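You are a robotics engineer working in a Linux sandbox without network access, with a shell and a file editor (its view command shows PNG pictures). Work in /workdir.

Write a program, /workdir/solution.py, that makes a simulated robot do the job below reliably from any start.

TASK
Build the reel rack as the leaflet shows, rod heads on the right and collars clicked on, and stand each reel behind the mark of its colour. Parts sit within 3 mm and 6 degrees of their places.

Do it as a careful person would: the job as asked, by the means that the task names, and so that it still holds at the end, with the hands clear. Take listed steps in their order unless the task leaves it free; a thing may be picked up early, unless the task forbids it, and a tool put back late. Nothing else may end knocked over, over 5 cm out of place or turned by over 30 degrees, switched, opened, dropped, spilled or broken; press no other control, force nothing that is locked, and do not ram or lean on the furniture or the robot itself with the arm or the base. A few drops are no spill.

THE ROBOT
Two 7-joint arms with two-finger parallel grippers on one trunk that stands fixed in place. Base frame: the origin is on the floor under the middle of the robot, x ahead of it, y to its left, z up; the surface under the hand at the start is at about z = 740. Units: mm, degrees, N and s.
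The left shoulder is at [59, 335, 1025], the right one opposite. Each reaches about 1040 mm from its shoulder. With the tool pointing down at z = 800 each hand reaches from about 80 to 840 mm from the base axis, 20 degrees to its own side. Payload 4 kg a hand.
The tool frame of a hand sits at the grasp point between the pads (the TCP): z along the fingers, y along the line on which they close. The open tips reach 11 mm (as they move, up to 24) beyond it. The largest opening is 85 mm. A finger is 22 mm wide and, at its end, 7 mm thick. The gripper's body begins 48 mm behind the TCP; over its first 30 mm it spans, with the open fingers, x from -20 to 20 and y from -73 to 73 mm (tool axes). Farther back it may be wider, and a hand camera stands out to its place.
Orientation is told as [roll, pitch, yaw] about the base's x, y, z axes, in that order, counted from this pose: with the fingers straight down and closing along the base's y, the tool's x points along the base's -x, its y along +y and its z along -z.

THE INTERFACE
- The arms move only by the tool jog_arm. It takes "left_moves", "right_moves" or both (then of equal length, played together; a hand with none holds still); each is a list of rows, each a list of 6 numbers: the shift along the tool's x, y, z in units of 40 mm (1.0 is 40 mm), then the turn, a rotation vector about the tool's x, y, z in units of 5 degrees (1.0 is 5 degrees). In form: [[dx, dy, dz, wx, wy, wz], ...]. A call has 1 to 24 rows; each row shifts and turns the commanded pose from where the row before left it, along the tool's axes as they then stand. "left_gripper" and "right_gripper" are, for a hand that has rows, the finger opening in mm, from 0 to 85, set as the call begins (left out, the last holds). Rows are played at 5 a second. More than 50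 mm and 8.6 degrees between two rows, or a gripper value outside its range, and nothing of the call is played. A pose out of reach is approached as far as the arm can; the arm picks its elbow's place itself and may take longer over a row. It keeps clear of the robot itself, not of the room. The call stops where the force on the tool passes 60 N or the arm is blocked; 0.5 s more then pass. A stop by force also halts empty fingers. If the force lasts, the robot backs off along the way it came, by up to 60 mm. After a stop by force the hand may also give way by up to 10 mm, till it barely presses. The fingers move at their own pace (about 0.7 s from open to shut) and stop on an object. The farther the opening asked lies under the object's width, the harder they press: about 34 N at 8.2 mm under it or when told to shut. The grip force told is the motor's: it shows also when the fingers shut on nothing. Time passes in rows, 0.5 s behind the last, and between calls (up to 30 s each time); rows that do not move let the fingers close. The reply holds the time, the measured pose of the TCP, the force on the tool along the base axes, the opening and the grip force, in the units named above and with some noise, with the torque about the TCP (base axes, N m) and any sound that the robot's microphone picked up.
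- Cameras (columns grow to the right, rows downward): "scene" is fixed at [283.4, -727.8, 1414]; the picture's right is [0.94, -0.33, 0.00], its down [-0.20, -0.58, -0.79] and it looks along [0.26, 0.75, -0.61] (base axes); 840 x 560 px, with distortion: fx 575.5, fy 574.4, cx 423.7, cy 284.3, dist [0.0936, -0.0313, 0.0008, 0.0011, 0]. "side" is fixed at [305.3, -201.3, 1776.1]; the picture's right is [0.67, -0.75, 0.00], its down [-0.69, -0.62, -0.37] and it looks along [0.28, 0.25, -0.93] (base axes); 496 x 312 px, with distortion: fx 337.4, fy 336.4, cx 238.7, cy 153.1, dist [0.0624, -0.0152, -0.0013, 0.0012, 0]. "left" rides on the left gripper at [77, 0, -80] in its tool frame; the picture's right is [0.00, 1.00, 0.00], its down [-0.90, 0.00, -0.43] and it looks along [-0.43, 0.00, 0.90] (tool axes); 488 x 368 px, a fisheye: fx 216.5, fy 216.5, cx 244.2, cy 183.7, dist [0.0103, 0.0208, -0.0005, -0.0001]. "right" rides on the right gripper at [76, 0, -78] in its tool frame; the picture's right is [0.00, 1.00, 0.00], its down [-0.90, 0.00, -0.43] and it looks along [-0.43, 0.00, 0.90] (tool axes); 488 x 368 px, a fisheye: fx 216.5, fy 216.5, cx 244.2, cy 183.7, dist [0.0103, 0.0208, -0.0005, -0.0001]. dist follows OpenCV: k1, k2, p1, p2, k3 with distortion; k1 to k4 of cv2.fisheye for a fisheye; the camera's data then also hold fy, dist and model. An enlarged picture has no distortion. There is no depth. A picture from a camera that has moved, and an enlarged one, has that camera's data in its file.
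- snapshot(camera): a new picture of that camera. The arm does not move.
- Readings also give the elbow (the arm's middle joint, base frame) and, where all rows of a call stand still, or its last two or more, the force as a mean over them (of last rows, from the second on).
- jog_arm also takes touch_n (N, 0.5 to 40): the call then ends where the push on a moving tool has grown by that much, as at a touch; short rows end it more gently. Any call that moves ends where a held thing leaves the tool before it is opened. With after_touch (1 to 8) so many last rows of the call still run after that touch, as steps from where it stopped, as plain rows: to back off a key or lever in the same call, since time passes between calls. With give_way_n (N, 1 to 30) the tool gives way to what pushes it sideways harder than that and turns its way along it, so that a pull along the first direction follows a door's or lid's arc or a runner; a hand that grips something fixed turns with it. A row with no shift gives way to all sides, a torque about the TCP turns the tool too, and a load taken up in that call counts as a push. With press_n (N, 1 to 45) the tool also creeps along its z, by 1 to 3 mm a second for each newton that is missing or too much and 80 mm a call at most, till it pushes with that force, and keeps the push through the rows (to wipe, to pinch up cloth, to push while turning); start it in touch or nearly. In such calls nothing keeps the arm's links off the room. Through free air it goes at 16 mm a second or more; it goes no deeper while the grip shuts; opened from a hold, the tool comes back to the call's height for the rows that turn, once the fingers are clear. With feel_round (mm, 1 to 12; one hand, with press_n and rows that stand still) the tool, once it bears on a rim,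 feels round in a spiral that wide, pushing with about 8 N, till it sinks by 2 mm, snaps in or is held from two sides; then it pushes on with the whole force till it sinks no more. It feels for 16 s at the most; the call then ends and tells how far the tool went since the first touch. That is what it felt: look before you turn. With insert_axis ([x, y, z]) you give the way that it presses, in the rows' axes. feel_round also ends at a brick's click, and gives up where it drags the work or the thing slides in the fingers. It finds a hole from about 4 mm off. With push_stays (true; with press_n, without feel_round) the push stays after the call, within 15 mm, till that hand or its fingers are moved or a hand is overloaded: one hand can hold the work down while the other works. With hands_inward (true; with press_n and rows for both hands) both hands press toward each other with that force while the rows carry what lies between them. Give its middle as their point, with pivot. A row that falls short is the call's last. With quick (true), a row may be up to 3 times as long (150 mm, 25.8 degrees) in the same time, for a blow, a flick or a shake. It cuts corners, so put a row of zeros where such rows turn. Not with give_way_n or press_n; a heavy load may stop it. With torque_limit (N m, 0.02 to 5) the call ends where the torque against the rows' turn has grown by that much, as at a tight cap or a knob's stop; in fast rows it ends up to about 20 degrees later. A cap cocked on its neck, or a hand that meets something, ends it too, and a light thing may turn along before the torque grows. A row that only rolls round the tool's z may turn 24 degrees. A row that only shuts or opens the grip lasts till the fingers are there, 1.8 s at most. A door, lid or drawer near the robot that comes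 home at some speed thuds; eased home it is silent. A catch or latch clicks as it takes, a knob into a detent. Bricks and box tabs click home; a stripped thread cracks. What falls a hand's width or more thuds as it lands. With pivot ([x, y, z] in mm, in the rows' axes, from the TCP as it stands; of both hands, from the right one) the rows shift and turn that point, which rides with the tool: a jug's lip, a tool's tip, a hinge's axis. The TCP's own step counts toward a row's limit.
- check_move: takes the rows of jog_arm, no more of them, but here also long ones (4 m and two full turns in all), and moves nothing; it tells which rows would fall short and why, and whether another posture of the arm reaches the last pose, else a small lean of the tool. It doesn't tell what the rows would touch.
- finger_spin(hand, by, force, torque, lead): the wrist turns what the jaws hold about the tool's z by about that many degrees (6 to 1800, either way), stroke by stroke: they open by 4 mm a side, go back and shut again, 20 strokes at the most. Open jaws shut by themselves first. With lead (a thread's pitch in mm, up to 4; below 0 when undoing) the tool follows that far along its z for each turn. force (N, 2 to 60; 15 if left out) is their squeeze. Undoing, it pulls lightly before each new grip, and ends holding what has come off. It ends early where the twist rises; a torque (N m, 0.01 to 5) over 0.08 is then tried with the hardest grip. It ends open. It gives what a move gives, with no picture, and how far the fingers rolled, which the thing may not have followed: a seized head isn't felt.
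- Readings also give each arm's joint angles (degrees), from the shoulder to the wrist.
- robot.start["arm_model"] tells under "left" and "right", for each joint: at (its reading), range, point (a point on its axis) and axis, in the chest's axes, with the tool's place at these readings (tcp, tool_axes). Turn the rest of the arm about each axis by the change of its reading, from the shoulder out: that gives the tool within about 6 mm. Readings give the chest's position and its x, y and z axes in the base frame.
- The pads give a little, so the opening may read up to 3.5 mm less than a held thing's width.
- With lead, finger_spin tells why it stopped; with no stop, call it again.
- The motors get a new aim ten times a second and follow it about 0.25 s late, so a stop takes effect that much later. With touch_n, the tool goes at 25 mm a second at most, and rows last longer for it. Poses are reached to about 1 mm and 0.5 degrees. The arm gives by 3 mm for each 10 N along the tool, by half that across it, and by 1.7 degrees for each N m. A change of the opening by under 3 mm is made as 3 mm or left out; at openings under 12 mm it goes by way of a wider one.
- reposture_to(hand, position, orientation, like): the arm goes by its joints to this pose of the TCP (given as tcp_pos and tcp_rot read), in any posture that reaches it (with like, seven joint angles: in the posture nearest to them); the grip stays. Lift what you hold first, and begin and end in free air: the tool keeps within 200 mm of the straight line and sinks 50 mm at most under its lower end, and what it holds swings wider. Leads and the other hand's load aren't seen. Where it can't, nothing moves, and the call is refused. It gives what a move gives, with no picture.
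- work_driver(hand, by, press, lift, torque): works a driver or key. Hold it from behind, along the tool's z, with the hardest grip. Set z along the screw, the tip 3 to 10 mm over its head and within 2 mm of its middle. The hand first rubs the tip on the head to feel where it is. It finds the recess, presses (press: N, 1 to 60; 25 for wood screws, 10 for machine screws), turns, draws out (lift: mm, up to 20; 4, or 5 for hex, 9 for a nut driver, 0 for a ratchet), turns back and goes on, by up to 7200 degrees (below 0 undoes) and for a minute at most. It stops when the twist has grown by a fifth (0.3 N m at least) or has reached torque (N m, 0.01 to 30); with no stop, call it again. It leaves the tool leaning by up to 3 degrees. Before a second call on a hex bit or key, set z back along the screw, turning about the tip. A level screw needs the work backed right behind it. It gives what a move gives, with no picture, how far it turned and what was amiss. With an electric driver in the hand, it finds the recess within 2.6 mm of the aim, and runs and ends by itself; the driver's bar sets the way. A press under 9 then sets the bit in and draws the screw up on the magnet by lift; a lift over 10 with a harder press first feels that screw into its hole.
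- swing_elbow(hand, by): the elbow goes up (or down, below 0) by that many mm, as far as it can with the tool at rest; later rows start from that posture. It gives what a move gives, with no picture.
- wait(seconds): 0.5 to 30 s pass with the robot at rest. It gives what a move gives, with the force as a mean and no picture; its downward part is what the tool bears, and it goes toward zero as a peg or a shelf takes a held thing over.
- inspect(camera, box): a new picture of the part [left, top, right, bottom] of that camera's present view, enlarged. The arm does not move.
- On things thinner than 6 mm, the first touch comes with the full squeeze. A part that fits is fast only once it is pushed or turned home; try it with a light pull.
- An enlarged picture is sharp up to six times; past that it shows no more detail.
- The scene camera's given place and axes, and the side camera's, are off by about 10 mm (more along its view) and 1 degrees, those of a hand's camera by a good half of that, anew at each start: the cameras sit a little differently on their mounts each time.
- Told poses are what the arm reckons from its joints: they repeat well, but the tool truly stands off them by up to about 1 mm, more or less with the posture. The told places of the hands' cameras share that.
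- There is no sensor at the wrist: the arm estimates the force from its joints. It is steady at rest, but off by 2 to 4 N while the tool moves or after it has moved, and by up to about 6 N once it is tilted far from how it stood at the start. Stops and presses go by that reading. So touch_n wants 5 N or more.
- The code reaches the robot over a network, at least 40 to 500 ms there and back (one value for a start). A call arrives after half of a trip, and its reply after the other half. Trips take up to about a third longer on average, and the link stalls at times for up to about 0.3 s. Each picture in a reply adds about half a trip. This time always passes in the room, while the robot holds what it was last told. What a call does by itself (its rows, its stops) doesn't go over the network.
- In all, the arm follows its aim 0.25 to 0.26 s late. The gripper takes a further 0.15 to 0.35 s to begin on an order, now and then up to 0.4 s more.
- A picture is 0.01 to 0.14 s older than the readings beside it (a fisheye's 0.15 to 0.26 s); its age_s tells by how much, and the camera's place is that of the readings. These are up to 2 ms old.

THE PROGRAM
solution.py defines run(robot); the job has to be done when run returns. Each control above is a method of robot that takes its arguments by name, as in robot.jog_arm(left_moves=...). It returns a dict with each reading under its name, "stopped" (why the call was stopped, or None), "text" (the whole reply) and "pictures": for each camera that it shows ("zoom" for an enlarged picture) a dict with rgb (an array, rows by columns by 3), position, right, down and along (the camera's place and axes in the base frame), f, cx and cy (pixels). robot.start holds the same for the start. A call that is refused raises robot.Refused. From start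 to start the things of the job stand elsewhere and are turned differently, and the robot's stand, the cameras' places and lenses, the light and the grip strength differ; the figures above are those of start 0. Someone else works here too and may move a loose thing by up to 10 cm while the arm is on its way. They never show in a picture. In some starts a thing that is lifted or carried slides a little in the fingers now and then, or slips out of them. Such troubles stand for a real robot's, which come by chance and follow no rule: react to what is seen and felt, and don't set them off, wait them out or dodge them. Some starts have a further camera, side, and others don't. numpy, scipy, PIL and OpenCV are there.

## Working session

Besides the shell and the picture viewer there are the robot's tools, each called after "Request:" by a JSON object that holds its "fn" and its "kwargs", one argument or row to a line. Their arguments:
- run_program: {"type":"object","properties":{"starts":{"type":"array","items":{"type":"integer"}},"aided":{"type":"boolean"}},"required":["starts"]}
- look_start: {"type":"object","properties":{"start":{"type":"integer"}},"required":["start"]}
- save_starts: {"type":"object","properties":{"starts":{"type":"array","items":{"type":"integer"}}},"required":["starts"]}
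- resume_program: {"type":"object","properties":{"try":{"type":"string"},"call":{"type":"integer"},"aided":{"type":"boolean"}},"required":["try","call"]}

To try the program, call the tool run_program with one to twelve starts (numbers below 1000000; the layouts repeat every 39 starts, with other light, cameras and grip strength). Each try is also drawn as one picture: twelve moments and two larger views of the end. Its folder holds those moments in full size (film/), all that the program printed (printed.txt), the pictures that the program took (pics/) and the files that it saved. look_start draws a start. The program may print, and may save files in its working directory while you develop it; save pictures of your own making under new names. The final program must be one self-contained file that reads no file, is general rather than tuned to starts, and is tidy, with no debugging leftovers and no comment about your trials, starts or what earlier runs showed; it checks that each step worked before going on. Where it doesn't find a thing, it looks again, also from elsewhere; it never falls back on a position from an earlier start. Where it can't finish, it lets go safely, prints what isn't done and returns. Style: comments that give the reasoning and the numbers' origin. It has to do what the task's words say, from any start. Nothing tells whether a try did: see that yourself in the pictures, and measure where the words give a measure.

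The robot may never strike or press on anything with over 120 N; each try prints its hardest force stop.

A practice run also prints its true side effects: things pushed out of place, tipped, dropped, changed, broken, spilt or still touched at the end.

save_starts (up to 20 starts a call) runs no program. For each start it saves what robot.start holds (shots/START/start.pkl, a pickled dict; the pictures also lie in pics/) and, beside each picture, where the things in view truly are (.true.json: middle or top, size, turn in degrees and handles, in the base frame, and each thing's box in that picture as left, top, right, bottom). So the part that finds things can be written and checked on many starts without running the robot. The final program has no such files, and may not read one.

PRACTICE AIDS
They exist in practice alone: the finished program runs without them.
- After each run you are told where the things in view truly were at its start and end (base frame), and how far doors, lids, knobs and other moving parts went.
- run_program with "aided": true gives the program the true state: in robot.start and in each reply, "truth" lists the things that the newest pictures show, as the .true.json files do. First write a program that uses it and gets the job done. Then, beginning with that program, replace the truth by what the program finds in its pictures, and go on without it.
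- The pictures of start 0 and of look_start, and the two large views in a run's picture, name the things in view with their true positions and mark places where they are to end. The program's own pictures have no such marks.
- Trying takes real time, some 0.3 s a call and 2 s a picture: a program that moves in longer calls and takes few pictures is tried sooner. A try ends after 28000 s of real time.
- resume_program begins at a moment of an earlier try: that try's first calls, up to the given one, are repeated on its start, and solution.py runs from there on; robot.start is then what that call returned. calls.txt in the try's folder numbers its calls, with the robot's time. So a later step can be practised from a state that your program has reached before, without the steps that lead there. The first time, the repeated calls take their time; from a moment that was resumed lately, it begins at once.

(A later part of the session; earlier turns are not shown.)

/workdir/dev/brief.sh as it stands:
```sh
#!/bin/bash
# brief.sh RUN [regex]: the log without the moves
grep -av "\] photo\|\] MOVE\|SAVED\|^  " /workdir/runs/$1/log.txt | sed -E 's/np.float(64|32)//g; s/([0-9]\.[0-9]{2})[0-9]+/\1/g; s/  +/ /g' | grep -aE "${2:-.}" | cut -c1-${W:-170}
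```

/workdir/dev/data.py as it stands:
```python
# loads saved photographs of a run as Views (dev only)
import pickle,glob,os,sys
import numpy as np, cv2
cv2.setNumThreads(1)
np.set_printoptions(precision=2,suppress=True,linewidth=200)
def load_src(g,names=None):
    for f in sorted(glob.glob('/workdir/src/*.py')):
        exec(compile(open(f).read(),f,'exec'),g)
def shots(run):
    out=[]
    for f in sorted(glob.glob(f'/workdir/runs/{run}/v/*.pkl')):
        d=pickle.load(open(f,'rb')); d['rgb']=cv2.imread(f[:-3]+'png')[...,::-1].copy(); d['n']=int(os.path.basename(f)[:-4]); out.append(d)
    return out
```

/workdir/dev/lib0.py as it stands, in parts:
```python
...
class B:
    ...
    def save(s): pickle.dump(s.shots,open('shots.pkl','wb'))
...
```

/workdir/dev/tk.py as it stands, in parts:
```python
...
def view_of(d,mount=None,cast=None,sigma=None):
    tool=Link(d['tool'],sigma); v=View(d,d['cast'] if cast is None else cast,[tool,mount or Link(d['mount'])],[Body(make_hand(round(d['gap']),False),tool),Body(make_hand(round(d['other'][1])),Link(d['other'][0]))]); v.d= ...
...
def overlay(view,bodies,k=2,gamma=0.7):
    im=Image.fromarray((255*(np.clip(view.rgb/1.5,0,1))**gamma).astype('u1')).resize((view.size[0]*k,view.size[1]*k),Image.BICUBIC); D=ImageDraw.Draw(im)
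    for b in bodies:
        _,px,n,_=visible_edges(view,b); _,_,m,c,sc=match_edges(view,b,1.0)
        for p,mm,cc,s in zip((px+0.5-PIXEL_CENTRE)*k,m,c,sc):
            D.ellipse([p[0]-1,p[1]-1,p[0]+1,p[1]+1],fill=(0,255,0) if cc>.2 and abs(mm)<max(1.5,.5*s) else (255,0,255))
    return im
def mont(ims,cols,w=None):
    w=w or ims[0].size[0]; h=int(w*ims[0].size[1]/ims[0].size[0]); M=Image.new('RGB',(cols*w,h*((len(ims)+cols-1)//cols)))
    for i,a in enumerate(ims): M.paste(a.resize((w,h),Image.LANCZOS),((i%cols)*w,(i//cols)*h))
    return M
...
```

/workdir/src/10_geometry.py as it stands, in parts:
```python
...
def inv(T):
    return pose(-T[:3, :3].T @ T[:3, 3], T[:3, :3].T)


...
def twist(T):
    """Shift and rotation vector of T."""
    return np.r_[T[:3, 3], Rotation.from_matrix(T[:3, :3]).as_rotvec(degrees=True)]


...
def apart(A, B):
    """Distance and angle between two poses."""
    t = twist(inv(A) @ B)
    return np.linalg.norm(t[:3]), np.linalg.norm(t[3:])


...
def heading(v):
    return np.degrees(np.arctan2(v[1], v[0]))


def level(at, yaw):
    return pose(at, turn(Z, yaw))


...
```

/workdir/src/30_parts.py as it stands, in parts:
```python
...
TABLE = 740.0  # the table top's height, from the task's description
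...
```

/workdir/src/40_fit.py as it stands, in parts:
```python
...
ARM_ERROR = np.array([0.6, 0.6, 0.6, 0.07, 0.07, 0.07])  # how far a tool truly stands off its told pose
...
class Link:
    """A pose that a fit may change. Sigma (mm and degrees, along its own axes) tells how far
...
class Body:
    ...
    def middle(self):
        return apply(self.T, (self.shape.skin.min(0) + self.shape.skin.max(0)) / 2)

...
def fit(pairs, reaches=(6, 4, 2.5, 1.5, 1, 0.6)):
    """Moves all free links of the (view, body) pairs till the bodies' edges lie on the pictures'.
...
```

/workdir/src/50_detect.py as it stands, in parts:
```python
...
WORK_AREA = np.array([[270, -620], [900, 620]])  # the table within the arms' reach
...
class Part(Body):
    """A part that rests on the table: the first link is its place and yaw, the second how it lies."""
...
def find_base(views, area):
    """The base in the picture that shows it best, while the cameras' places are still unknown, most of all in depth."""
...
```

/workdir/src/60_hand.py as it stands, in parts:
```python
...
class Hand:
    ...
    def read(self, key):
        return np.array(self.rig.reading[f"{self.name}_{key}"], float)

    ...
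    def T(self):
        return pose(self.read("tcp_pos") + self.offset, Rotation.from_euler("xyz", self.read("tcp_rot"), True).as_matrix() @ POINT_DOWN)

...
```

```bash
cd /workdir && sed -i 's/\\] photo\\|\\] MOVE/\\] photo\\|\\] MOVE\\|\\] swing_elbow\\|as the arm can: row 1$/' dev/brief.sh && W=250 dev/brief.sh 016_start9 | tail -22 | grep -av "sits divider\|sits .* rod\|survey" | head -12; echo; W=330 dev/brief.sh 016_start13 | grep -a -A200 "===== back collar" | grep -av "sits divider\|sits .* rod" | sed -E "s/\('(green|red|blue|yellow|guide)'[^)]*\),? ?//g; s/array//g" | cut -c1-230 | head -120
```

```text
[438 991s] SETBACK back collar the collar is not where it seemed to be
[459 1059s] align [0.92 0.94] [-0.85 -0.11 0.27 -0.03 -0.03 0.09]
[467 1083s] study collar [564.99 173.07 748.28] [(0, array([566., 173., 745.]), 1.0)] true ([565.0, 172.0, 749.0], -21.0, 90)
[467 1083s] ===== back collar cpu 155 rss 338
[469 1090s] SETBACK back collar the collar is not where it seemed to be
[491 1158s] align [0.9 0.96] [-0.82 -0.15 0.27 -0.04 -0.03 0.14]
[499 1180s] study collar [628.61 439.59 748.65] [(1, array([628., 438., 749.]), 0.84), (1, array([631., 493., 749.]), 0.83)] true ([565.0, 172.0, 749.0], -21.0, 90)
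[499 1180s] ===== back collar cpu 190 rss 338
[503 1197s] SETBACK back collar the collar is not where it seemed to be
[525 1269s] align [0.91 0.96] [-1.05 -0.36 0.11 -0.03 -0.01 0.06]
[532 1289s] study collar [626.55 550.16 748.7 ] [(1, array([629., 603., 750.]), 0.85), (1, array([627., 549., 750.]), 0.68), (1, array([633., 492., 749.]), 0.66)] true ([565.0, 172.0, 749.0], -21.0, 90)
[532 1289s] ===== back collar cpu 228 rss 338

[263 617s] ===== back collar cpu 68 rss 328
[266 626s] seam [0. 0.08]
[266 626s] find_again collar merit 1.00 [ 776.21 -103.97 748.66] yaw -70.7 true ([776.0, -104.0, 749.0], 93.0, 90)
[269 634s] seam [0. 0.11]
[269 634s] find_again collar merit 1.00 [ 776.86 -104.43 748.66] yaw -70.3 true ([776.0, -104.0, 749.0], 93.0, 90)
[269 634s] grasp right [11.96 6.04 -0. ] width 20.0
[272 638s] second look collar 1.00
[275 647s] carry collar via [585. -13.5] length 320 fall [18. 18. 22. 38. 21. 18. 18.]
[276 652s] SETBACK back collar stopped in row 24 (right hand): the held thing left the tool; the commanded pose is now the measured one
[285 672s] survey [('collar', 0, 580.0, 443.0, 749.0, 1.0), ('collar', 0, 575.0, 498.0, 749.0, 1.0), ('collar', 0, 577.0, 388.0, 
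[290 696s] align [0.95 0.96] [-0.28 0.06 0.03 -0.01 -0.02 0.08]
[297 717s] study collar [526.68 38.91 748.62] [(0, ([528., 39., 745.]), 1.0)] true ([526.0, 39.0, 749.0], -169.0, 90)
[297 717s] ===== back collar cpu 84 rss 328
[300 725s] seam [0. 0.12]
[300 725s] find_again collar merit 1.00 [527.71 39.51 745.37] yaw 23.8 true ([526.0, 39.0, 749.0], -169.0, 90)
[300 725s] grasp left [ 0.1 -0. 0. ] width 20.0
[303 729s] second look collar 1.00
[305 734s] carry collar via [513.95 69.77] length 67 fall [18. 18. 18. 18. 18. 18.]
[313 750s] seam [0.1 0. ]
[313 750s] find_again collar merit 1.00 [502.71 98.05 748.66] yaw 134.9 true ([503.0, 98.0, 749.0], -62.0, 90)
[313 750s] grasp left [0. 0. 0.] width 20.0
[316 755s] second look collar 1.00
[318 760s] carry collar via [475.29 62.26] length 89 fall [18. 18. 18. 18. 18. 18. 24.]
[323 771s] measure back collar [0.08 0.95] [1.] slide [-1.29 1.8 -0.52 -0.41 0.79 0.12] rack [ 0.9 -0.1 -0.1 0.02 -0.02 -0.09]
[330 784s] short -0.9 side [-0.88 0.81 -0.03 0.1 0.52 -0.03]
[331 787s] squeeze 11 [-2.1 22.3 5.5] [ 1.1 -20.3 3.3] False
[332 789s] squeeze 15 [-3.5 28.5 7.8] [ 0.6 -26.4 4.3] False
[333 791s] TEXT heard: snap
[333 791s] squeeze 19 [-3.4 31.4 8.9] [ -0.7 -30.4 4.2] True
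[334 793s] pushed -2.2
[340 801s] align [0.92] [-0.04 0.54 -0.39 0.04 0.03 0.01]
[340 801s] sits back collar [1.] [ 0.44 0.33 -1.15 0.15 0.67 -0.1 ] true ([443.0, 1.0, 773.0], 178.0, 90)
[340 801s] ===== front collar cpu 86 rss 328
[343 807s] seam [0. 0.1]
[343 807s] find_again collar merit 1.00 [767.46 -3.45 748.66] yaw -70.1 true ([766.0, -4.0, 749.0], 92.0, 90)
[346 815s] seam [0.01 0.12]
[346 815s] find_again collar merit 0.98 [766.17 -2.5 748.66] yaw -70.1 true ([766.0, -4.0, 749.0], 92.0, 90)
[349 823s] seam [0. 0.1]
[349 823s] find_again collar merit 1.00 [767.3 -3.41 748.66] yaw -70.3 true ([766.0, -4.0, 749.0], 92.0, 90)
[349 823s] SETBACK front collar there is no good grasp on the collar
[359 844s] survey [('collar', 0, 580.0, 443.0, 749.0, 0.99), ('collar', 0, 579.0, 554.0, 749.0, 0.98), ('collar', 0, 577.0, 388.
[364 869s] align [0.97 0.96] [-0.14 0.66 0.15 -0.01 -0.04 0.08]
[364 869s] sits back collar [1.] [ 0.02 0.68 -0.2 -0.93 0.72 -0.12] true ([443.0, 1.0, 773.0], 178.0, 90)
[369 885s] study collar [767.26 -3.2 748.65] [(0, ([768., -4., 746.]), 0.96)] true ([766.0, -4.0, 749.0], 92.0, 90)
[369 885s] ===== front collar cpu 102 rss 328
[372 894s] SETBACK front collar the collar is not where it seemed to be
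[388 921s] survey [('collar', 0, 579.0, 554.0, 749.0, 0.95), ('collar', 0, 580.0, 444.0, 749.0, 0.95), ('collar', 0, 768.0, -3.0
[394 967s] align [0.96 0.94] [ 0.37 1.5 0.1 -0. -0.03 0.04]
[394 967s] sits back collar [1.] [-0.08 0.68 -0.25 -0.96 0.74 -0.1 ] true ([443.0, 1.0, 773.0], 178.0, 90)
[401 986s] study collar [577.77 387.6 748.28] [(1, ([578., 388., 750.]), 0.87), (1, ([580., 442., 750.]), 0.85)] true ([443.0, 1.0, 773.0], 178.0, 90)
[401 986s] ===== front collar cpu 139 rss 328
[405 1002s] find_again collar merit 0.70 [581.82 440.38 750.42] yaw -109.5 true ([443.0, 1.0, 773.0], 178.0, 90)
[405 1002s] SETBACK front collar there is no good grasp on the collar
[421 1030s] survey [('collar', 1, 580.0, 442.0, 750.0, 0.99), ('collar', 1, 577.0, 388.0, 750.0, 0.98), ('collar', 1, 575.0, 499
[427 1076s] align [0.92 0.97] [ 0.02 1.66 0. -0.01 -0.02 0.04]
[427 1076s] sits back collar [1.] [-0.04 0.62 -0.29 -1.04 0.85 -0.1 ] true ([443.0, 1.0, 773.0], 178.0, 90)
[433 1093s] study collar [580.31 441.88 750.4 ] [(1, ([575., 497., 750.]), 0.85), (1, ([580., 387., 748.]), 0.71), (1, ([581., 441., 750.]), 0.65)] true ([443.0, 1.0, 773.0], 178.0, 90)
[433 1093s] ===== front collar cpu 179 rss 328
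[433 1093s] SETBACK front collar there is no good grasp on the collar
[448 1123s] survey [('collar', 1, 577.0, 387.0, 750.0, 1.0), ('collar', 1, 579.0, 555.0, 748.0, 0.98), ('collar', 1, 575.0, 498.0
[454 1170s] align [0.93 0.97] [ 0.31 1.61 0.12 -0. -0.04 0.05]
[454 1170s] sits back collar [1.] [-0.06 0.7 -0.24 -1.01 0.76 -0.1 ] true ([443.0, 1.0, 773.0], 178.0, 90)
[461 1188s] study collar [575.18 498.19 749.84] [(1, ([575., 498., 750.]), 0.85), (1, ([582., 443., 750.]), 0.71)] true ([443.0, 1.0, 773.0], 178.0, 90)
[461 1188s] ===== front collar cpu 219 rss 328
[461 1188s] SETBACK front collar there is no good grasp on the collar
[476 1217s] survey [('collar', 1, 578.0, 388.0, 750.0, 0.94), ('collar', 0, 767.0, -4.0, 746.0, 0.94), ('collar', 1, 581.0, 443.
[482 1264s] align [0.94 0.97] [ 0.32 1.59 0.11 -0.01 -0.03 0.04]
[482 1264s] sits back collar [1.] [-0.08 0.68 -0.23 -0.9 0.81 -0.1 ] true ([443.0, 1.0, 773.0], 178.0, 90)
[488 1280s] study collar [580. 555.73 748.28] [(1, ([579., 553., 749.]), 0.83), (1, ([577., 498., 749.]), 0.71)] true ([443.0, 1.0, 773.0], 178.0, 90)
[488 1280s] ===== front collar cpu 258 rss 328
[491 1292s] seam [0. 0.12]
[491 1292s] find_again collar merit 0.81 [766.66 -3.23 745.91] yaw -70.9 true ([766.0, -4.0, 749.0], 92.0, 90)
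[494 1300s] seam [0.1 0. ]
[494 1300s] find_again collar merit 1.00 [767.59 -2.85 745.91] yaw -71.0 true ([766.0, -4.0, 749.0], 92.0, 90)
[497 1310s] seam [0.11 0. ]
[497 1310s] find_again collar merit 1.00 [767.14 -2.75 745.91] yaw -71.2 true ([766.0, -4.0, 749.0], 92.0, 90)
[497 1310s] grasp left [12.35 6.05 -0. ] width 20.0
[500 1315s] second look collar 1.00
[502 1319s] carry collar via [585. -2.26] length 311 fall [18. 22. 38. 38. 18. 18. 18.]
[512 1343s] seam [0. 0.12]
[512 1343s] find_again collar merit 1.00 [502.22 97.13 748.66] yaw 1.8 true ([501.0, 97.0, 749.0], 180.0, 90)
[512 1343s] grasp left [0. 0. 0.] width 20.0
[515 1348s] second look collar 1.00
[517 1353s] carry collar via [436.38 63.58] length 136 fall [18. 18. 18. 18. 18. 18. 18. 18. 18. 18. 18. 18.]
[523 1370s] measure front collar [0.08 0.94] [1.] slide [ 0.61 1.7 0.14 -0.74 0.22 0.47] rack [ 0.21 -1.47 -0.14 0.01 -0.01 -0.06]
[529 1382s] short -0.5 side [-0.55 -0.13 -0.09 -0.1 0.54 0.17]
[530 1385s] squeeze 11 [ 0.3 23.1 5.4] [ -0.3 -21.9 2.8] False
[531 1387s] TEXT heard: snap
[531 1387s] squeeze 15 [ 0.4 29.1 6.7] [ -0.1 -27. 3.6] True
[532 1389s] pushed -0.8
[538 1398s] align [0.93] [-0.04 1.01 0.06 -0. -0. 0.17]
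[538 1398s] sits front collar [1.] [ 0.28 -0.28 -1.62 0.42 0.27 -0.26] true ([374.0, 1.0, 773.0], 179.0, 90)
[538 1398s] ===== tape guide cpu 260 rss 328
[540 1403s] find_again guide merit 0.96 [637.21 -55.4 749.9 ] yaw 64.8 true ([637.0, -55.0, 750.0], -115.0, 0)
[540 1403s] grasp left [0. 0. 0.] width 17.0
[543 1407s] second look guide 0.99
[546 1414s] carry guide via [495. 79.08] length 431 fall [ 32. 45. 62. 62. 32. 72. 104. 104. 104. 104.]
[552 1429s] measure tape guide [0.85 0.92] [0.92 0.97] slide [-3.1 0.25 -0.99 0.2 -0.44 -0.13] rack [-0.86 -0.2 0.29 -0.01 -0.01 -0.02]
[557 1438s] short 0.5 side [ 0.26 -0.42 -0.54 -0.21 -0.24 0.22]
[558 1441s] pushed 0.4
[564 1448s] align [1. 0.96] [ 0.11 -0.03 -0.01 -0.01 -0.02 -0.01]
[564 1448s] sits tape guide [0.9 0.81] [-0.21 0.49 -0.16 1.18 0.03 0.03] true ([342.0, -100.0, 768.0], 89.0, 0)
[564 1448s] ===== green reel cpu 262 rss 328
[566 1456s] find_again green merit 0.91 [686.19 86.31 793. ] yaw -97.9 true ([686.0, 87.0, 793.0], 28.0, 90)
[566 1456s] grasp left [ 0. 0. -0.] width 20.0
[569 1460s] second look green 0.97
[571 1466s] carry green via [675. 43.78] length 210 fall [62. 62. 32. 32. 56.]
[574 1473s] align [0.97] [ 0. -0.18 0. 0. 0. 0.07]
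[578 1480s] measure green reel [1. 1.] [1. 0.98] slide [ 0.22 0.85 -1. 0.65 -1.44 -0.04] rack [ 1.06 -0.01 -0.23 0.03 -0.02 -0.03]
[583 1490s] short 5.0 side [-0.03 0.47 -4.99 0.17 -0.2 0.25]
[583 1490s] SETBACK green reel the green reel did not go in
[587 1499s] ===== green reel cpu 264 rss 328
[590 1502s] measure green reel [1. 1.] [0.93 0.98] slide [-0.05 0.65 3.48 0.19 -1.28 -0.13] rack [-0.86 0.04 -0.14 0.01 -0.01 0.04]
[593 1511s] short 0.5 side [ 0. 0.09 -0.52 0.01 -0.1 -0.16]
[593 1511s] pushed 0.5
[599 1518s] align [1. 1.] [-0.2 0.62 -0.3 0.04 -0.03 0. ]
[599 1518s] sits green reel [0.87 1. ] [-0.1 -0.16 0.34 0.11 -0.04 0.17] true ([408.0, -45.0, 816.0], 39.0, 90)
[599 1518s] ===== red reel cpu 265 rss 328
[601 1523s] find_again red merit 0.90 [693.16 136.4 793. ] yaw -97.8 true ([693.0, 137.0, 793.0], -97.0, 90)
[601 1523s] grasp left [0. 0. 0.] width 20.0
```

```bash
cd /workdir && W=200 dev/brief.sh 016_start3 | head -12; grep -a "calibrate" runs/016_start3/log.txt | head -14 | cut -c1-200
```

```text
[0 0s] ===== finding the parts cpu 1 rss 96
[21 39s] SETBACK finding the parts the pictures of the base don't agree
[21 39s] ===== finding the parts cpu 6 rss 254
[50 97s] SETBACK finding the parts the pictures of the base don't agree
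[51 100s] ===== finding the parts cpu 14 rss 306
[80 156s] SETBACK finding the parts the pictures of the base don't agree
[81 158s] ===== finding the parts cpu 22 rss 306
[110 216s] offset left [-0.6 0.14 0. ] [1. 1. 1. 1. 1. 1.]
[110 216s] offset right [ 0.6 -0.22 0.01] [1. 1. 1. 1. 1. 1.]
[110 216s] survey [('green', 0, 701.0, 187.0, 793.0, 0.91), ('red', 0, 696.0, 238.0, 793.0, 0.96), ('blue', 0, 688.0, 340.0, 793.0, 0.9), ('yellow', 0, 692.0, 288.0, 793.0, 0.9), ('rod', 0, 627.0, -29
[110 216s] ===== placing the base cpu 70 rss 408
[114 257s] find_again base merit 1.00 [460.84 -24.89 764.5 ] yaw 147.5 true ([461.0, -25.0, 763.0], 147.0, 0)
[3 6s] photo left calibrate/wide_views/_photo2 f=235
[4 6s] photo right calibrate/wide_views/_photo2 f=235
[6 9s] photo left calibrate/wide_views/_photo2 f=237
[7 9s] photo right calibrate/wide_views/_photo2 f=237
[8 14s] MOVE calibrate/park moves=4 l [399.4, 429.9, 1019.4] [-0.4, 0.1, 101.1] F[-0.9, -1.1, 0.1] g85.2/0 q[-17, 8, 0, 103, 0, 69, 96] 
[9 15s] MOVE build/calibrate moves=6 r [489.4, -61.4, 915.4] [0.1, 0.1, -52.5] F[1.0, 1.7, 0.9] g85.2/0 q[16, 36, -26, 85, 16, 63, 82] 
[10 15s] photo right build/calibrate/_photo2 f=391
[11 20s] MOVE build/calibrate moves=13 r [427.4, -53.5, 915.6] [-0.2, 0.2, -142.5] F[-0.1, -0.9, -0.8] g85.2/0 q[34, 28, -4, 95, 2, 57, -1] 
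[12 20s] photo right build/calibrate/_photo2 f=417
[13 24s] MOVE build/calibrate moves=13 r [435.1, 10.2, 915.4] [0.0, 0.1, 127.3] F[0.8, -0.1, 0.5] g85.2/0 q[54, 34, 20, 86, -12, 62, -85] 
[14 24s] photo right build/calibrate/_photo2 f=380
[15 28s] MOVE calibrate/park moves=11 r [399.8, -430.8, 1020.6] [-0.2, 0.0, 69.2] F[-0.6, -1.1, 0.7] g85.2/0 q[22, 9, 45, 104, -7, 70, -85] 
[16 31s] MOVE build/calibrate moves=11 l [492.4, 6.5, 915.0] [0.3, 0.1, 48.0] F[-1.6, 1.4, 1.3] g85.2/0 q[26, 39, -19, 77, 13, 66, 86] 
[17 31s] photo left build/calibrate/_photo2 f=408
```

```bash
cd /workdir && W=230 dev/brief.sh 016_start13 | grep -a -A30 "===== yellow" | cut -c1-200 | head -24; grep -a "photo" runs/016_start13/log.txt | awk '{gsub(/\[/,"",$1); if ($1>655 && $1<690) print}' | cut -c1-100; cat > dev/test_calib.py <<'E'
exec(open('/workdir/dev/tk.py').read())
def LOG(*a): pass
run=sys.argv[1]; S=[d for d in shots(run) if 'calibrate' in d['tag']]
groups=[]; 
for d in S:
    if 'wide' in d['tag'] and (not groups or 'wide' not in groups[-1][-1]['tag']): groups.append([])
    groups[-1].append(d)
ims=[]
for G in groups:
    M={d['hand']:Link(d['mount']) for d in G[::-1]}
    wide=[view_of(d,M[d['hand']]) for d in G if 'wide' in d['tag']]; views=[view_of(d,M[d['hand']]) for d in G if 'wide' not in d['tag']]
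    base=find_base(wide,WORK_AREA); middle=base.middle*[1,1,0]+Z*TABLE; print('wide',base.merit,base.middle,heading(base.T[:3,0]))
    for v in views:
        seen,tool=find_base([v],middle[:2]+[[-170],[170]]),v.chain[0]; print('  ',v.d['n'],v.d['hand'],'%.2f'%seen.merit,seen.middle,heading(seen.T[:3,0]).round(1))
        tool.T,tool.sigma=base.T@inv(seen.T)@tool.T,ARM_ERROR
    rack = Part(base.lie, level((*base.T[:2, 3], TABLE), heading(base.T[:3, 0])), [30, 30, 0.1, 0.02, 0.02, 8])
    for m in M.values(): m.sigma=np.array([8, 8, 12, 0.7, 0.7, 0.7])
    a=fit([(v,rack) for v in views],(2,2,1.5,1,1,.6)); print(np.round(a,2),np.round([apart(v.chain[0].first,v.chain[0].T)[0] for v in views],1),[twist(inv(m.first)@m.T) for m in M.values()])
    ims+=[overlay(v,[rack],1) for v in views]
mont(ims[:6],3,420).save('/workdir/tmp/m.png')
E
cd dev; python3 test_calib.py 016_start3
```

```text
[647 1614s] ===== yellow reel cpu 268 rss 328
[649 1619s] find_again yellow merit 0.91 [700.26 186.92 793. ] yaw 82.2 true ([700.0, 187.0, 793.0], -97.0, 90)
[649 1619s] grasp left [0. 0. 0.] width 20.0
[652 1623s] second look yellow 0.98
[655 1631s] carry yellow via [585. 157.77] length 438 fall [62. 62. 61. 36. 33. 32. 32. 32. 32. 71.]
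[657 1640s] TEXT heard: thud
[657 1640s] SETBACK yellow reel stopped in row 12 (left hand): the held thing left the tool; the commanded pose is now the measured one
[665 1655s] SETBACK yellow reel the rack is not in sight
[677 1671s] survey [('yellow', 0, 532.0, -160.0, 793.0, 1.0)] rack [ 391.75 -100.72 764.5 ]
[683 1699s] align [0.95 0.97] [ 0.42 1.26 0.15 -0.01 -0.03 0.1 ]
[683 1699s] sits back rod [0.89] [-1.26 -0.02 -0.36 -0. 0.23 0.05] true ([442.0, -105.0, 773.0], -1.0, 90)
[683 1699s] sits front rod [1. 0.88] [-0.93 0.23 -1.15 0.03 0.36 -0.29] true ([374.0, -104.0, 773.0], 180.0, 90)
[683 1699s] sits back collar [1.] [-0.06 0.7 -0.26 -1.06 0.8 0.09] true ([443.0, 1.0, 773.0], 179.0, 90)
[683 1699s] sits front collar [1.] [-0.3 -0.04 -0.05 0.22 0.8 0.13] true ([374.0, 1.0, 773.0], 179.0, 90)
[683 1699s] sits tape guide [0.97 0.92] [-0.18 -0.09 -0.98 -0.59 -0.55 0.02] true ([342.0, -100.0, 768.0], 89.0, 0)
[683 1699s] sits green reel [0.99 1. ] [-0.04 -0.23 0.22 0.22 0.02 -0.12] true ([408.0, -45.0, 816.0], -4.0, 90)
[683 1699s] sits red reel [1. 1.] [ 0.91 -0.36 0.43 -0.07 -0.07 -0.24] true ([408.0, -83.0, 816.0], -10.0, 90)
[683 1699s] sits blue reel [0.98 1. ] [-0.76 -0.33 0.4 -0.2 0.25 -0.21] true ([408.0, -118.0, 816.0], 15.0, 90)
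[691 1721s] study yellow [ 531.93 -159.75 792.85] [(0, array([ 532., -160., 791.]), 1.0)] true ([532.0, -159.0, 791.0], -1.0, 90)
[691 1721s] ===== yellow reel cpu 294 rss 328
[694 1741s] find_again yellow merit 0.99 [ 531.96 -159.59 791.11] yaw -90.8 true ([532.0, -159.0, 791.0], -1.0, 90)
[694 1741s] grasp left [-0.15 -0. 0. ] width 20.0
[697 1745s] second look yellow 0.97
[699 1750s] carry yellow via [ 532.9 -158.19] length 4 fall [62.]
66 147s] photo left pick/look/_photo2 f=634
661 1651s] photo left recover/wide_views/_photo2 f=231
662 1651s] photo right recover/wide_views/_photo2 f=241
664 1655s] photo left recover/wide_views/_photo2 f=231
665 1655s] photo right recover/wide_views/_photo2 f=244
667 1660s] photo left recover/wide_views/_photo2 f=230
668 1660s] photo right recover/wide_views/_photo2 f=243
670 1663s] photo left recover/wide_views/_photo2 f=230
671 1663s] photo right recover/wide_views/_photo2 f=244
673 1667s] photo left recover/wide_views/_photo2 f=232
674 1667s] photo right recover/wide_views/_photo2 f=244
676 1671s] photo left recover/wide_views/_photo2 f=231
677 1671s] photo right recover/wide_views/_photo2 f=244
680 1691s] photo left watch/look/_photo2 f=793
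683 1699s] photo right watch/look/_photo2 f=691
685 1703s] photo right watch/look/_photo2 f=451
wide 0.9599332220367279 [462.44 -26.15 751.01] 148.20493506120047
   10 right 1.00 [463.59 -23.59 750.06] 148.2
   12 right 1.00 [460.99 -28.41 749.98] 148.2
   14 right 1.00 [456.22 -26.15 750.01] 148.2
   17 left 1.00 [458.55 -28.98 763.48] 147.0
   19 left 1.00 [465.35 -28.97 762.88] 146.9
   21 left 1.00 [465.24 -21.6  763.13] 146.9
[1.   1.   1.   0.17 0.1  0.22] [0.8 0.6 0.8 1.  0.5 0.8] [array([-0.42, -0.17, 14.33,  0.11,  0.19, -0.53]), array([ -2.7 ,   3.33, -14.17,  -0.41,  -0.31,   0.5 ])]
wide 0.9582637729549248 [462.38 -26.25 750.8 ] 148.22895746687783
   38 right 1.00 [463.13 -23.42 750.19] 148.1
   40 right 1.00 [460.96 -28.18 749.87] 148.3
   42 right 1.00 [456.44 -26.14 750.02] 148.2
   46 left 1.00 [456.63 -28.75 763.09] 146.9
   48 left 1.00 [465.22 -29.27 763.12] 147.0
   50 left 1.00 [465.35 -21.34 763.26] 146.9
[1.   1.   1.   0.17 0.16 0.21] [0.6 0.4 0.5 0.7 0.8 0.5] [array([-1.15,  0.8 , 14.01,  0.15,  0.18, -0.54]), array([ -2.76,   3.54, -14.04,  -0.43,  -0.3 ,   0.54])]
wide 0.9599332220367279 [462.29 -26.42 750.64] 148.23899742488433
   68 right 1.00 [463.48 -23.61 750.22] 148.2
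   70 right 1.00 [460.95 -27.99 750.02] 148.2
   72 right 1.00 [456.29 -26.3  749.81] 148.2
   76 left 1.00 [457.22 -29.26 763.37] 146.9
   78 left 1.00 [465.4  -29.19 763.11] 146.9
   80 left 1.00 [465.18 -21.48 763.13] 146.9
[1.   1.   1.   0.16 0.15 0.2 ] [0.6 0.7 0.7 0.9 0.9 0.6] [array([-0.93, -0.82, 13.61, -0.23,  0.18, -0.52]), array([ -2.63,   3.5 , -14.08,  -0.42,  -0.33,   0.53])]
wide 0.9709208400646203 [460.9  -31.01 763.35] 146.93898173532432
   98 right 1.00 [463.55 -23.44 750.33] 148.2
   100 right 1.00 [461.04 -28.18 749.97] 148.2
   102 right 1.00 [456.37 -25.92 749.87] 148.3
   106 left 1.00 [457.19 -28.98 763.33] 146.9
   108 left 1.00 [465.31 -29.31 763.24] 146.9
   110 left 1.00 [465.56 -21.2  763.02] 146.9
[1. 1. 1. 1. 1. 1.] [0.7 0.5 0.7 0.7 0.5 0.7] [array([-0.79,  5.91,  1.38,  0.  ,  0.31, -0.56]), array([ -2.75,   3.19, -14.19,  -0.42,  -0.33,   0.58])]
```

```bash
cd /workdir && ls && wc -l src/*.py && cat src/00_doc.py src/10_geometry.py src/20_shape.py src/30_parts.py
```

```text
__pycache__
dev
pics
runs
shots
solution.py
src
src_v1
start0
tmp
     8 src/00_doc.py
    90 src/10_geometry.py
    84 src/20_shape.py
   110 src/30_parts.py
   232 src/40_fit.py
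   211 src/50_detect.py
    66 src/55_table.py
   231 src/60_hand.py
   147 src/65_plan.py
   220 src/70_bench.py
   126 src/75_handle.py
   404 src/80_job.py
  1929 total
"""Builds the reel rack as its leaflet shows, and stands the four reels in it.

The hands' cameras are calibrated on the rack's base. From then on every part is found by fitting its shape to the
edges in enlarged pictures. The base is brought before the robot with its marks toward it. Each further part is
picked up, measured in the fingers together with the rack, pushed into its seat by touch, and looked at there.
After any setback the hands draw back, the table is surveyed again, and the step is done anew.
"""

import collections
import copy
import functools
import itertools

import cv2
import numpy as np
from scipy import ndimage
from scipy.spatial import ConvexHull
from scipy.spatial.transform import Rotation

# ----------------------------------------------------------------------------
# Poses: 4 x 4 matrices, in mm and degrees
# ----------------------------------------------------------------------------

X, Y, Z = np.eye(3)
POINT_DOWN = np.diag([-1.0, 1.0, -1.0])  # the tool's axes at roll = pitch = yaw = 0


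def unit(v):
    v = np.asarray(v, float)
    return v / np.maximum(np.linalg.norm(v, axis=-1, keepdims=True), 1e-9)


def wrap(angle, period=360.0):
    return (angle + period / 2) % period - period / 2


def turn(axis, angle):
    return Rotation.from_rotvec(unit(axis) * angle, degrees=True).as_matrix()


def pose(at=(0, 0, 0), axes=np.eye(3)):
    T = np.eye(4)
    T[:3, :3], T[:3, 3] = axes, at
    return T


def inv(T):
    return pose(-T[:3, :3].T @ T[:3, 3], T[:3, :3].T)


def apply(T, points):
    return np.asarray(points, float) @ T[:3, :3].T + T[:3, 3]


def swept(poses, points):
    """The points at each of a stack of poses."""
    poses = np.asarray(poses)
    return points @ poses[:, :3, :3].transpose(0, 2, 1) + poses[:, None, :3, 3]


def shifted(T, by):
    """T moved along the base's axes."""
    return pose(T[:3, 3] + by, T[:3, :3])


def twist(T):
    """Shift and rotation vector of T."""
    return np.r_[T[:3, 3], Rotation.from_matrix(T[:3, :3]).as_rotvec(degrees=True)]


def from_twist(t):
    return pose(t[:3], Rotation.from_rotvec(t[3:], degrees=True).as_matrix())


def apart(A, B):
    """Distance and angle between two poses."""
    t = twist(inv(A) @ B)
    return np.linalg.norm(t[:3]), np.linalg.norm(t[3:])


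def angle_between(a, b):
    return np.degrees(np.arccos(np.clip(unit(a) @ unit(b), -1, 1)))


def heading(v):
    return np.degrees(np.arctan2(v[1], v[0]))


def level(at, yaw):
    return pose(at, turn(Z, yaw))


def tool_down(at, yaw):
    return pose(at, turn(Z, yaw) @ POINT_DOWN)


def grid(*axes):
    return np.stack(np.meshgrid(*axes, indexing="ij"), -1)


# ----------------------------------------------------------------------------
# Shapes: sampled edges to match with pictures, and convex solids that hide them
# ----------------------------------------------------------------------------

class Shape:
    """Each edge sample has a place, a direction, the way out of the region that it bounds,
    the normals of the two faces that meet there, and the 'tone' which is higher inside."""

    def __init__(self, spacing=3.0):
        self.spacing = spacing
        self.samples = np.zeros((0, 16))
        self.tones = np.zeros(0, "U8")
        self.solids = []
        self.skin = np.zeros((0, 3))  # points along all solids' edges and across their faces

    def edge(self, a, b, out, n1, n2, tone, outline_only=False):
        a, b = np.asarray(a, float), np.asarray(b, float)
        n = max(1, int(round(np.linalg.norm(b - a) / self.spacing)))
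        at = a + np.outer((np.arange(n) + 0.5) / n, b - a)
        rest = np.r_[unit(b - a), unit(out), unit(n1), unit(n2), outline_only]
        self.samples = np.vstack([self.samples, np.c_[at, np.tile(rest, (n, 1))]])
        self.tones = np.r_[self.tones, [tone] * n]

    def patch(self, corners, normal, tone):
        """The rim of a convex patch in a face: a mark, a hole, a slot or the face itself."""
        corners = np.asarray(corners, float)
        for a, b in zip(corners, np.roll(corners, -1, 0)):
            out = np.cross(b - a, normal)
            self.edge(a, b, out * np.sign(out @ (a - corners.mean(0))), normal, normal, tone)

    def solid(self, corners, tone=None):
        """The convex hull of the corners; with a tone, its outline is matched as well."""
        corners = np.asarray(corners, float).reshape(-1, 3)
        hull = ConvexHull(corners)
        self.solids.append((np.unique(hull.equations.round(5), axis=0), corners))
        skin = [self.skin]
        for i, (triangle, others) in enumerate(zip(hull.simplices, hull.neighbors)):
            for k, j in enumerate(others):
                n1, n2 = hull.equations[i, :3], hull.equations[j, :3]
                a, b = corners[np.delete(triangle, k)]
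                if i < j:
                    skin.append(np.linspace(a, b, 2 + int(np.linalg.norm(b - a) / 6)))
                    if tone and n1 @ n2 < 0.9999:
                        self.edge(a, b, n1 + n2, n1, n2, tone, outline_only=True)
        self.skin = np.unique(np.vstack(skin).round(2), axis=0)

    def facing(self, eyes):
        """For each eye, which samples it would see if nothing stood in the way."""
        s = self.samples
        rays = np.asarray(eyes)[..., None, :] - s[:, :3]
        front1, front2 = (rays * s[:, 9:12]).sum(-1), (rays * s[:, 12:15]).sum(-1)
        return np.where(s[:, 15] > 0, (front1 > 0) != (front2 > 0), front1 > 0.15 * np.linalg.norm(rays, axis=-1))

    def contains(self, points, margin):
        """Which points lie in a solid, grown by the margin."""
        return np.any([(points @ planes[:, :3].T + planes[:, 3] < margin).all(-1) for planes, _ in self.solids], 0)

    def hides(self, points, eye, margin):
        """Which points lie behind a solid, grown by the margin, as seen from the eye."""
        hidden = np.zeros(len(points), bool)
        for planes, _ in self.solids:
            start = points @ planes[:, :3].T + planes[:, 3] - margin
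            rate = (eye - points) @ planes[:, :3].T
            cross = -start / np.where(np.abs(rate) < 1e-9, 1e-9, rate)
            enter = np.where(rate < 0, cross, 0).max(1)
            leave = np.where(rate >= 0, cross, 1).min(1)
            hidden |= np.maximum(enter, 0) < np.minimum(leave, 1)
        return hidden


def box(xs, ys, zs):
    return grid(xs, ys, zs).reshape(-1, 3)


def rectangle(x, y, z, half_x, half_y):
    return [(x + i * half_x, y + j * half_y, z) for i, j in ((-1, -1), (1, -1), (1, 1), (-1, 1))]


def ring(x, radius, y=0.0, z=0.0, n=24):
    """A regular polygon round an axis that runs along x."""
    a = np.arange(n) * 2 * np.pi / n
    return np.c_[np.full(n, float(x)), y + radius * np.cos(a), z + radius * np.sin(a)]


# ----------------------------------------------------------------------------
# The kit and the hand. Sizes were measured by fitting these shapes to close pictures.
# ----------------------------------------------------------------------------

TABLE = 740.0  # the table top's height, from the task's description

# The rack's axes: x to the right and y to the back, seen with the marks in front; the origin lies
# on the table under the middle slot.
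PLATE_TOP, SLOT_FLOOR, WALL_TOP, WALL_OUTSIDE = 18.0, 10.0, 46.0, 93.0
PITCH = 36.7                                   # from slot to slot, and from mark to mark
SLOTS = PITCH * np.arange(-2, 3)
BAYS = PITCH * np.arange(-1.5, 2)
MARK_Y, PEG_Y, PEG_TOP = -82.7, -66.0, 28.3
HOLE_Y, HOLE_Z, HOLE_RADIUS = 34.0, 35.0, 4.4
DIVIDER_HEIGHT = 62.0
ROD_RADIUS, ROD_LENGTH, HEAD_RADIUS, HEAD_LENGTH, ROD_REST_Z = 4.0, 199.0, 8.9, 17.8, 18.0
ROD_Z = 33.5                                   # a rod lies at the bottom of its holes
COLLAR_LENGTH, COLLAR_RADIUS, COLLAR_FLAT = 16.6, 10.0, 8.65
COLLAR_SEAM = -3.45                            # a fine line round the collar, nearer to its closed end
GUIDE_HEIGHT, TOOTH = 19.8, 17.0
REEL_RADIUS, REEL_WIDTH, TOTE_FLOOR = 51.0, 20.0, 2.0
COLOURS = ("green", "red", "blue", "yellow")


def make_base():
    shape = Shape(4.0)
    shape.solid(box([-93, 93], [-91, 58], [3, PLATE_TOP]))
    shape.patch(rectangle(0, -16.5, PLATE_TOP, 93, 74.5), Z, "light")
    for x in SLOTS:
        shape.patch(rectangle(x, 0, PLATE_TOP, 6.6, 52.65), Z, "dark")
    for x, colour in zip(BAYS, COLOURS):
        shape.patch(rectangle(x, MARK_Y, PLATE_TOP, 13.9, 6.35), Z, colour)
    for side in (-1, 1):
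        shape.solid(box([side * 83.1, side * WALL_OUTSIDE], [-50, 50], [PLATE_TOP, WALL_TOP]))
        for x, out in ((side * 83.1, -side * X), (side * WALL_OUTSIDE, side * X)):
            shape.edge((x, -46, WALL_TOP), (x, 46, WALL_TOP), out, Z, Z, "light")
            for y in (-HOLE_Y, HOLE_Y):
                shape.patch(ring(x, HOLE_RADIUS, y, HOLE_Z, 12), out, "dark")
    return shape


def make_divider():
    """x across its thickness, y along it, z up from the middle of its foot; its edges are bevelled."""
    shape = Shape(3.0)
    shape.solid([(face * (6 - 0.7 * (1 - inset)), end * (y - 0.6 * inset), z + rise * inset)
                 for face in (-1, 1) for end in (-1, 1) for inset in (0, 1)
                 for y, z, rise in ((52, 0, 0.6), (52, 39.5, -0.3), (26.3, DIVIDER_HEIGHT, -0.6))], "dark")
    return shape


def make_rod():
    """x from under the head to the tip. The shaft mirrors the table at its rim, and looks thinner than 8 mm."""
    shape = Shape(2.0)
    shape.solid([ring(-HEAD_LENGTH, HEAD_RADIUS), ring(0, HEAD_RADIUS)], "orange")
    shape.spacing = 4.0
    shape.solid([ring(x, r, n=12) for x, r in ((-1, 3.6), (ROD_LENGTH - 6.4, 3.6), (ROD_LENGTH, 1.5))], "steel")
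    return shape


def make_collar():
    """x along its axis toward the open end; two of its six corners point along y."""
    shape = Shape(1.5)
    shape.solid([ring(side * COLLAR_LENGTH / 2, COLLAR_RADIUS, n=6) for side in (-1, 1)], "orange")
    return shape


def make_guide():
    """x along it, z up from the middle of its foot; it has a tooth before each divider."""
    shape = Shape(3.0)
    shape.solid(box([-81.3, 81.3], [-6.8, 6.8], [0, 11.8]), "grey")
    for x in SLOTS:  # a tooth's root lies within the bar, so that it adds no edges
        shape.solid(rectangle(x, 0, GUIDE_HEIGHT, TOOTH / 2, 6.8) + rectangle(x, 0, 9, 7.7, 6.5), "grey")
    return shape


def make_reel(colour):
    """x along its axis: two coloured flanges with the black tape between them."""
    shape = Shape(4.0)
    for side in (-1, 1):
        shape.solid([ring(side * x, REEL_RADIUS, n=48) for x in (REEL_WIDTH / 2 - 1.5, REEL_WIDTH / 2)], colour)
    shape.solid([ring(side * 8, 47.0) for side in (-1, 1)])
    return shape


SHAPES = {"base": make_base(), "divider": make_divider(), "rod": make_rod(), "collar": make_collar(),
          "guide": make_guide(), **{colour: make_reel(colour) for colour in COLOURS}}


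def finger_tip(gap):
    """How far the tips reach beyond the TCP: each finger swings on a 57.5 mm link, 11 mm at full opening."""
    return np.sqrt(57.5 ** 2 - (gap / 2 - 5.6) ** 2) - 33.3


@functools.cache
def make_hand(gap, camera=True):
    """The hand in the tool's axes, with its fingers so many whole mm apart."""
    shape, tip, pad = Shape(), finger_tip(gap), gap / 2
    for side in (-1, 1):
        shape.solid(box([-11, 11], side * np.array([pad, pad + 7]), [tip - 38, tip]))
        shape.solid(box([-7.5, 7.5], side * np.array([pad + 7, pad + 13.5]), [tip - 42, tip - 7]))
        shape.solid(np.r_[box([-14, 14], side * np.array([pad, pad + 14]), [tip - 38]),  # knuckle
                          box([-14, 14], [side * (pad + 32)], [tip - 47]),
                          box([-20, 20], side * np.array([5, 73]), [-85, -72])])
    shape.solid(box([-20, 20], [-22, 22], [-75, -48]))     # palm
    shape.solid(box([-62, 42], [-44, 44], [-300, -68]))    # body and wrist
    if camera:
        shape.solid(box([42, 110], [-25, 25], [-220, -62]))
    return shape
```

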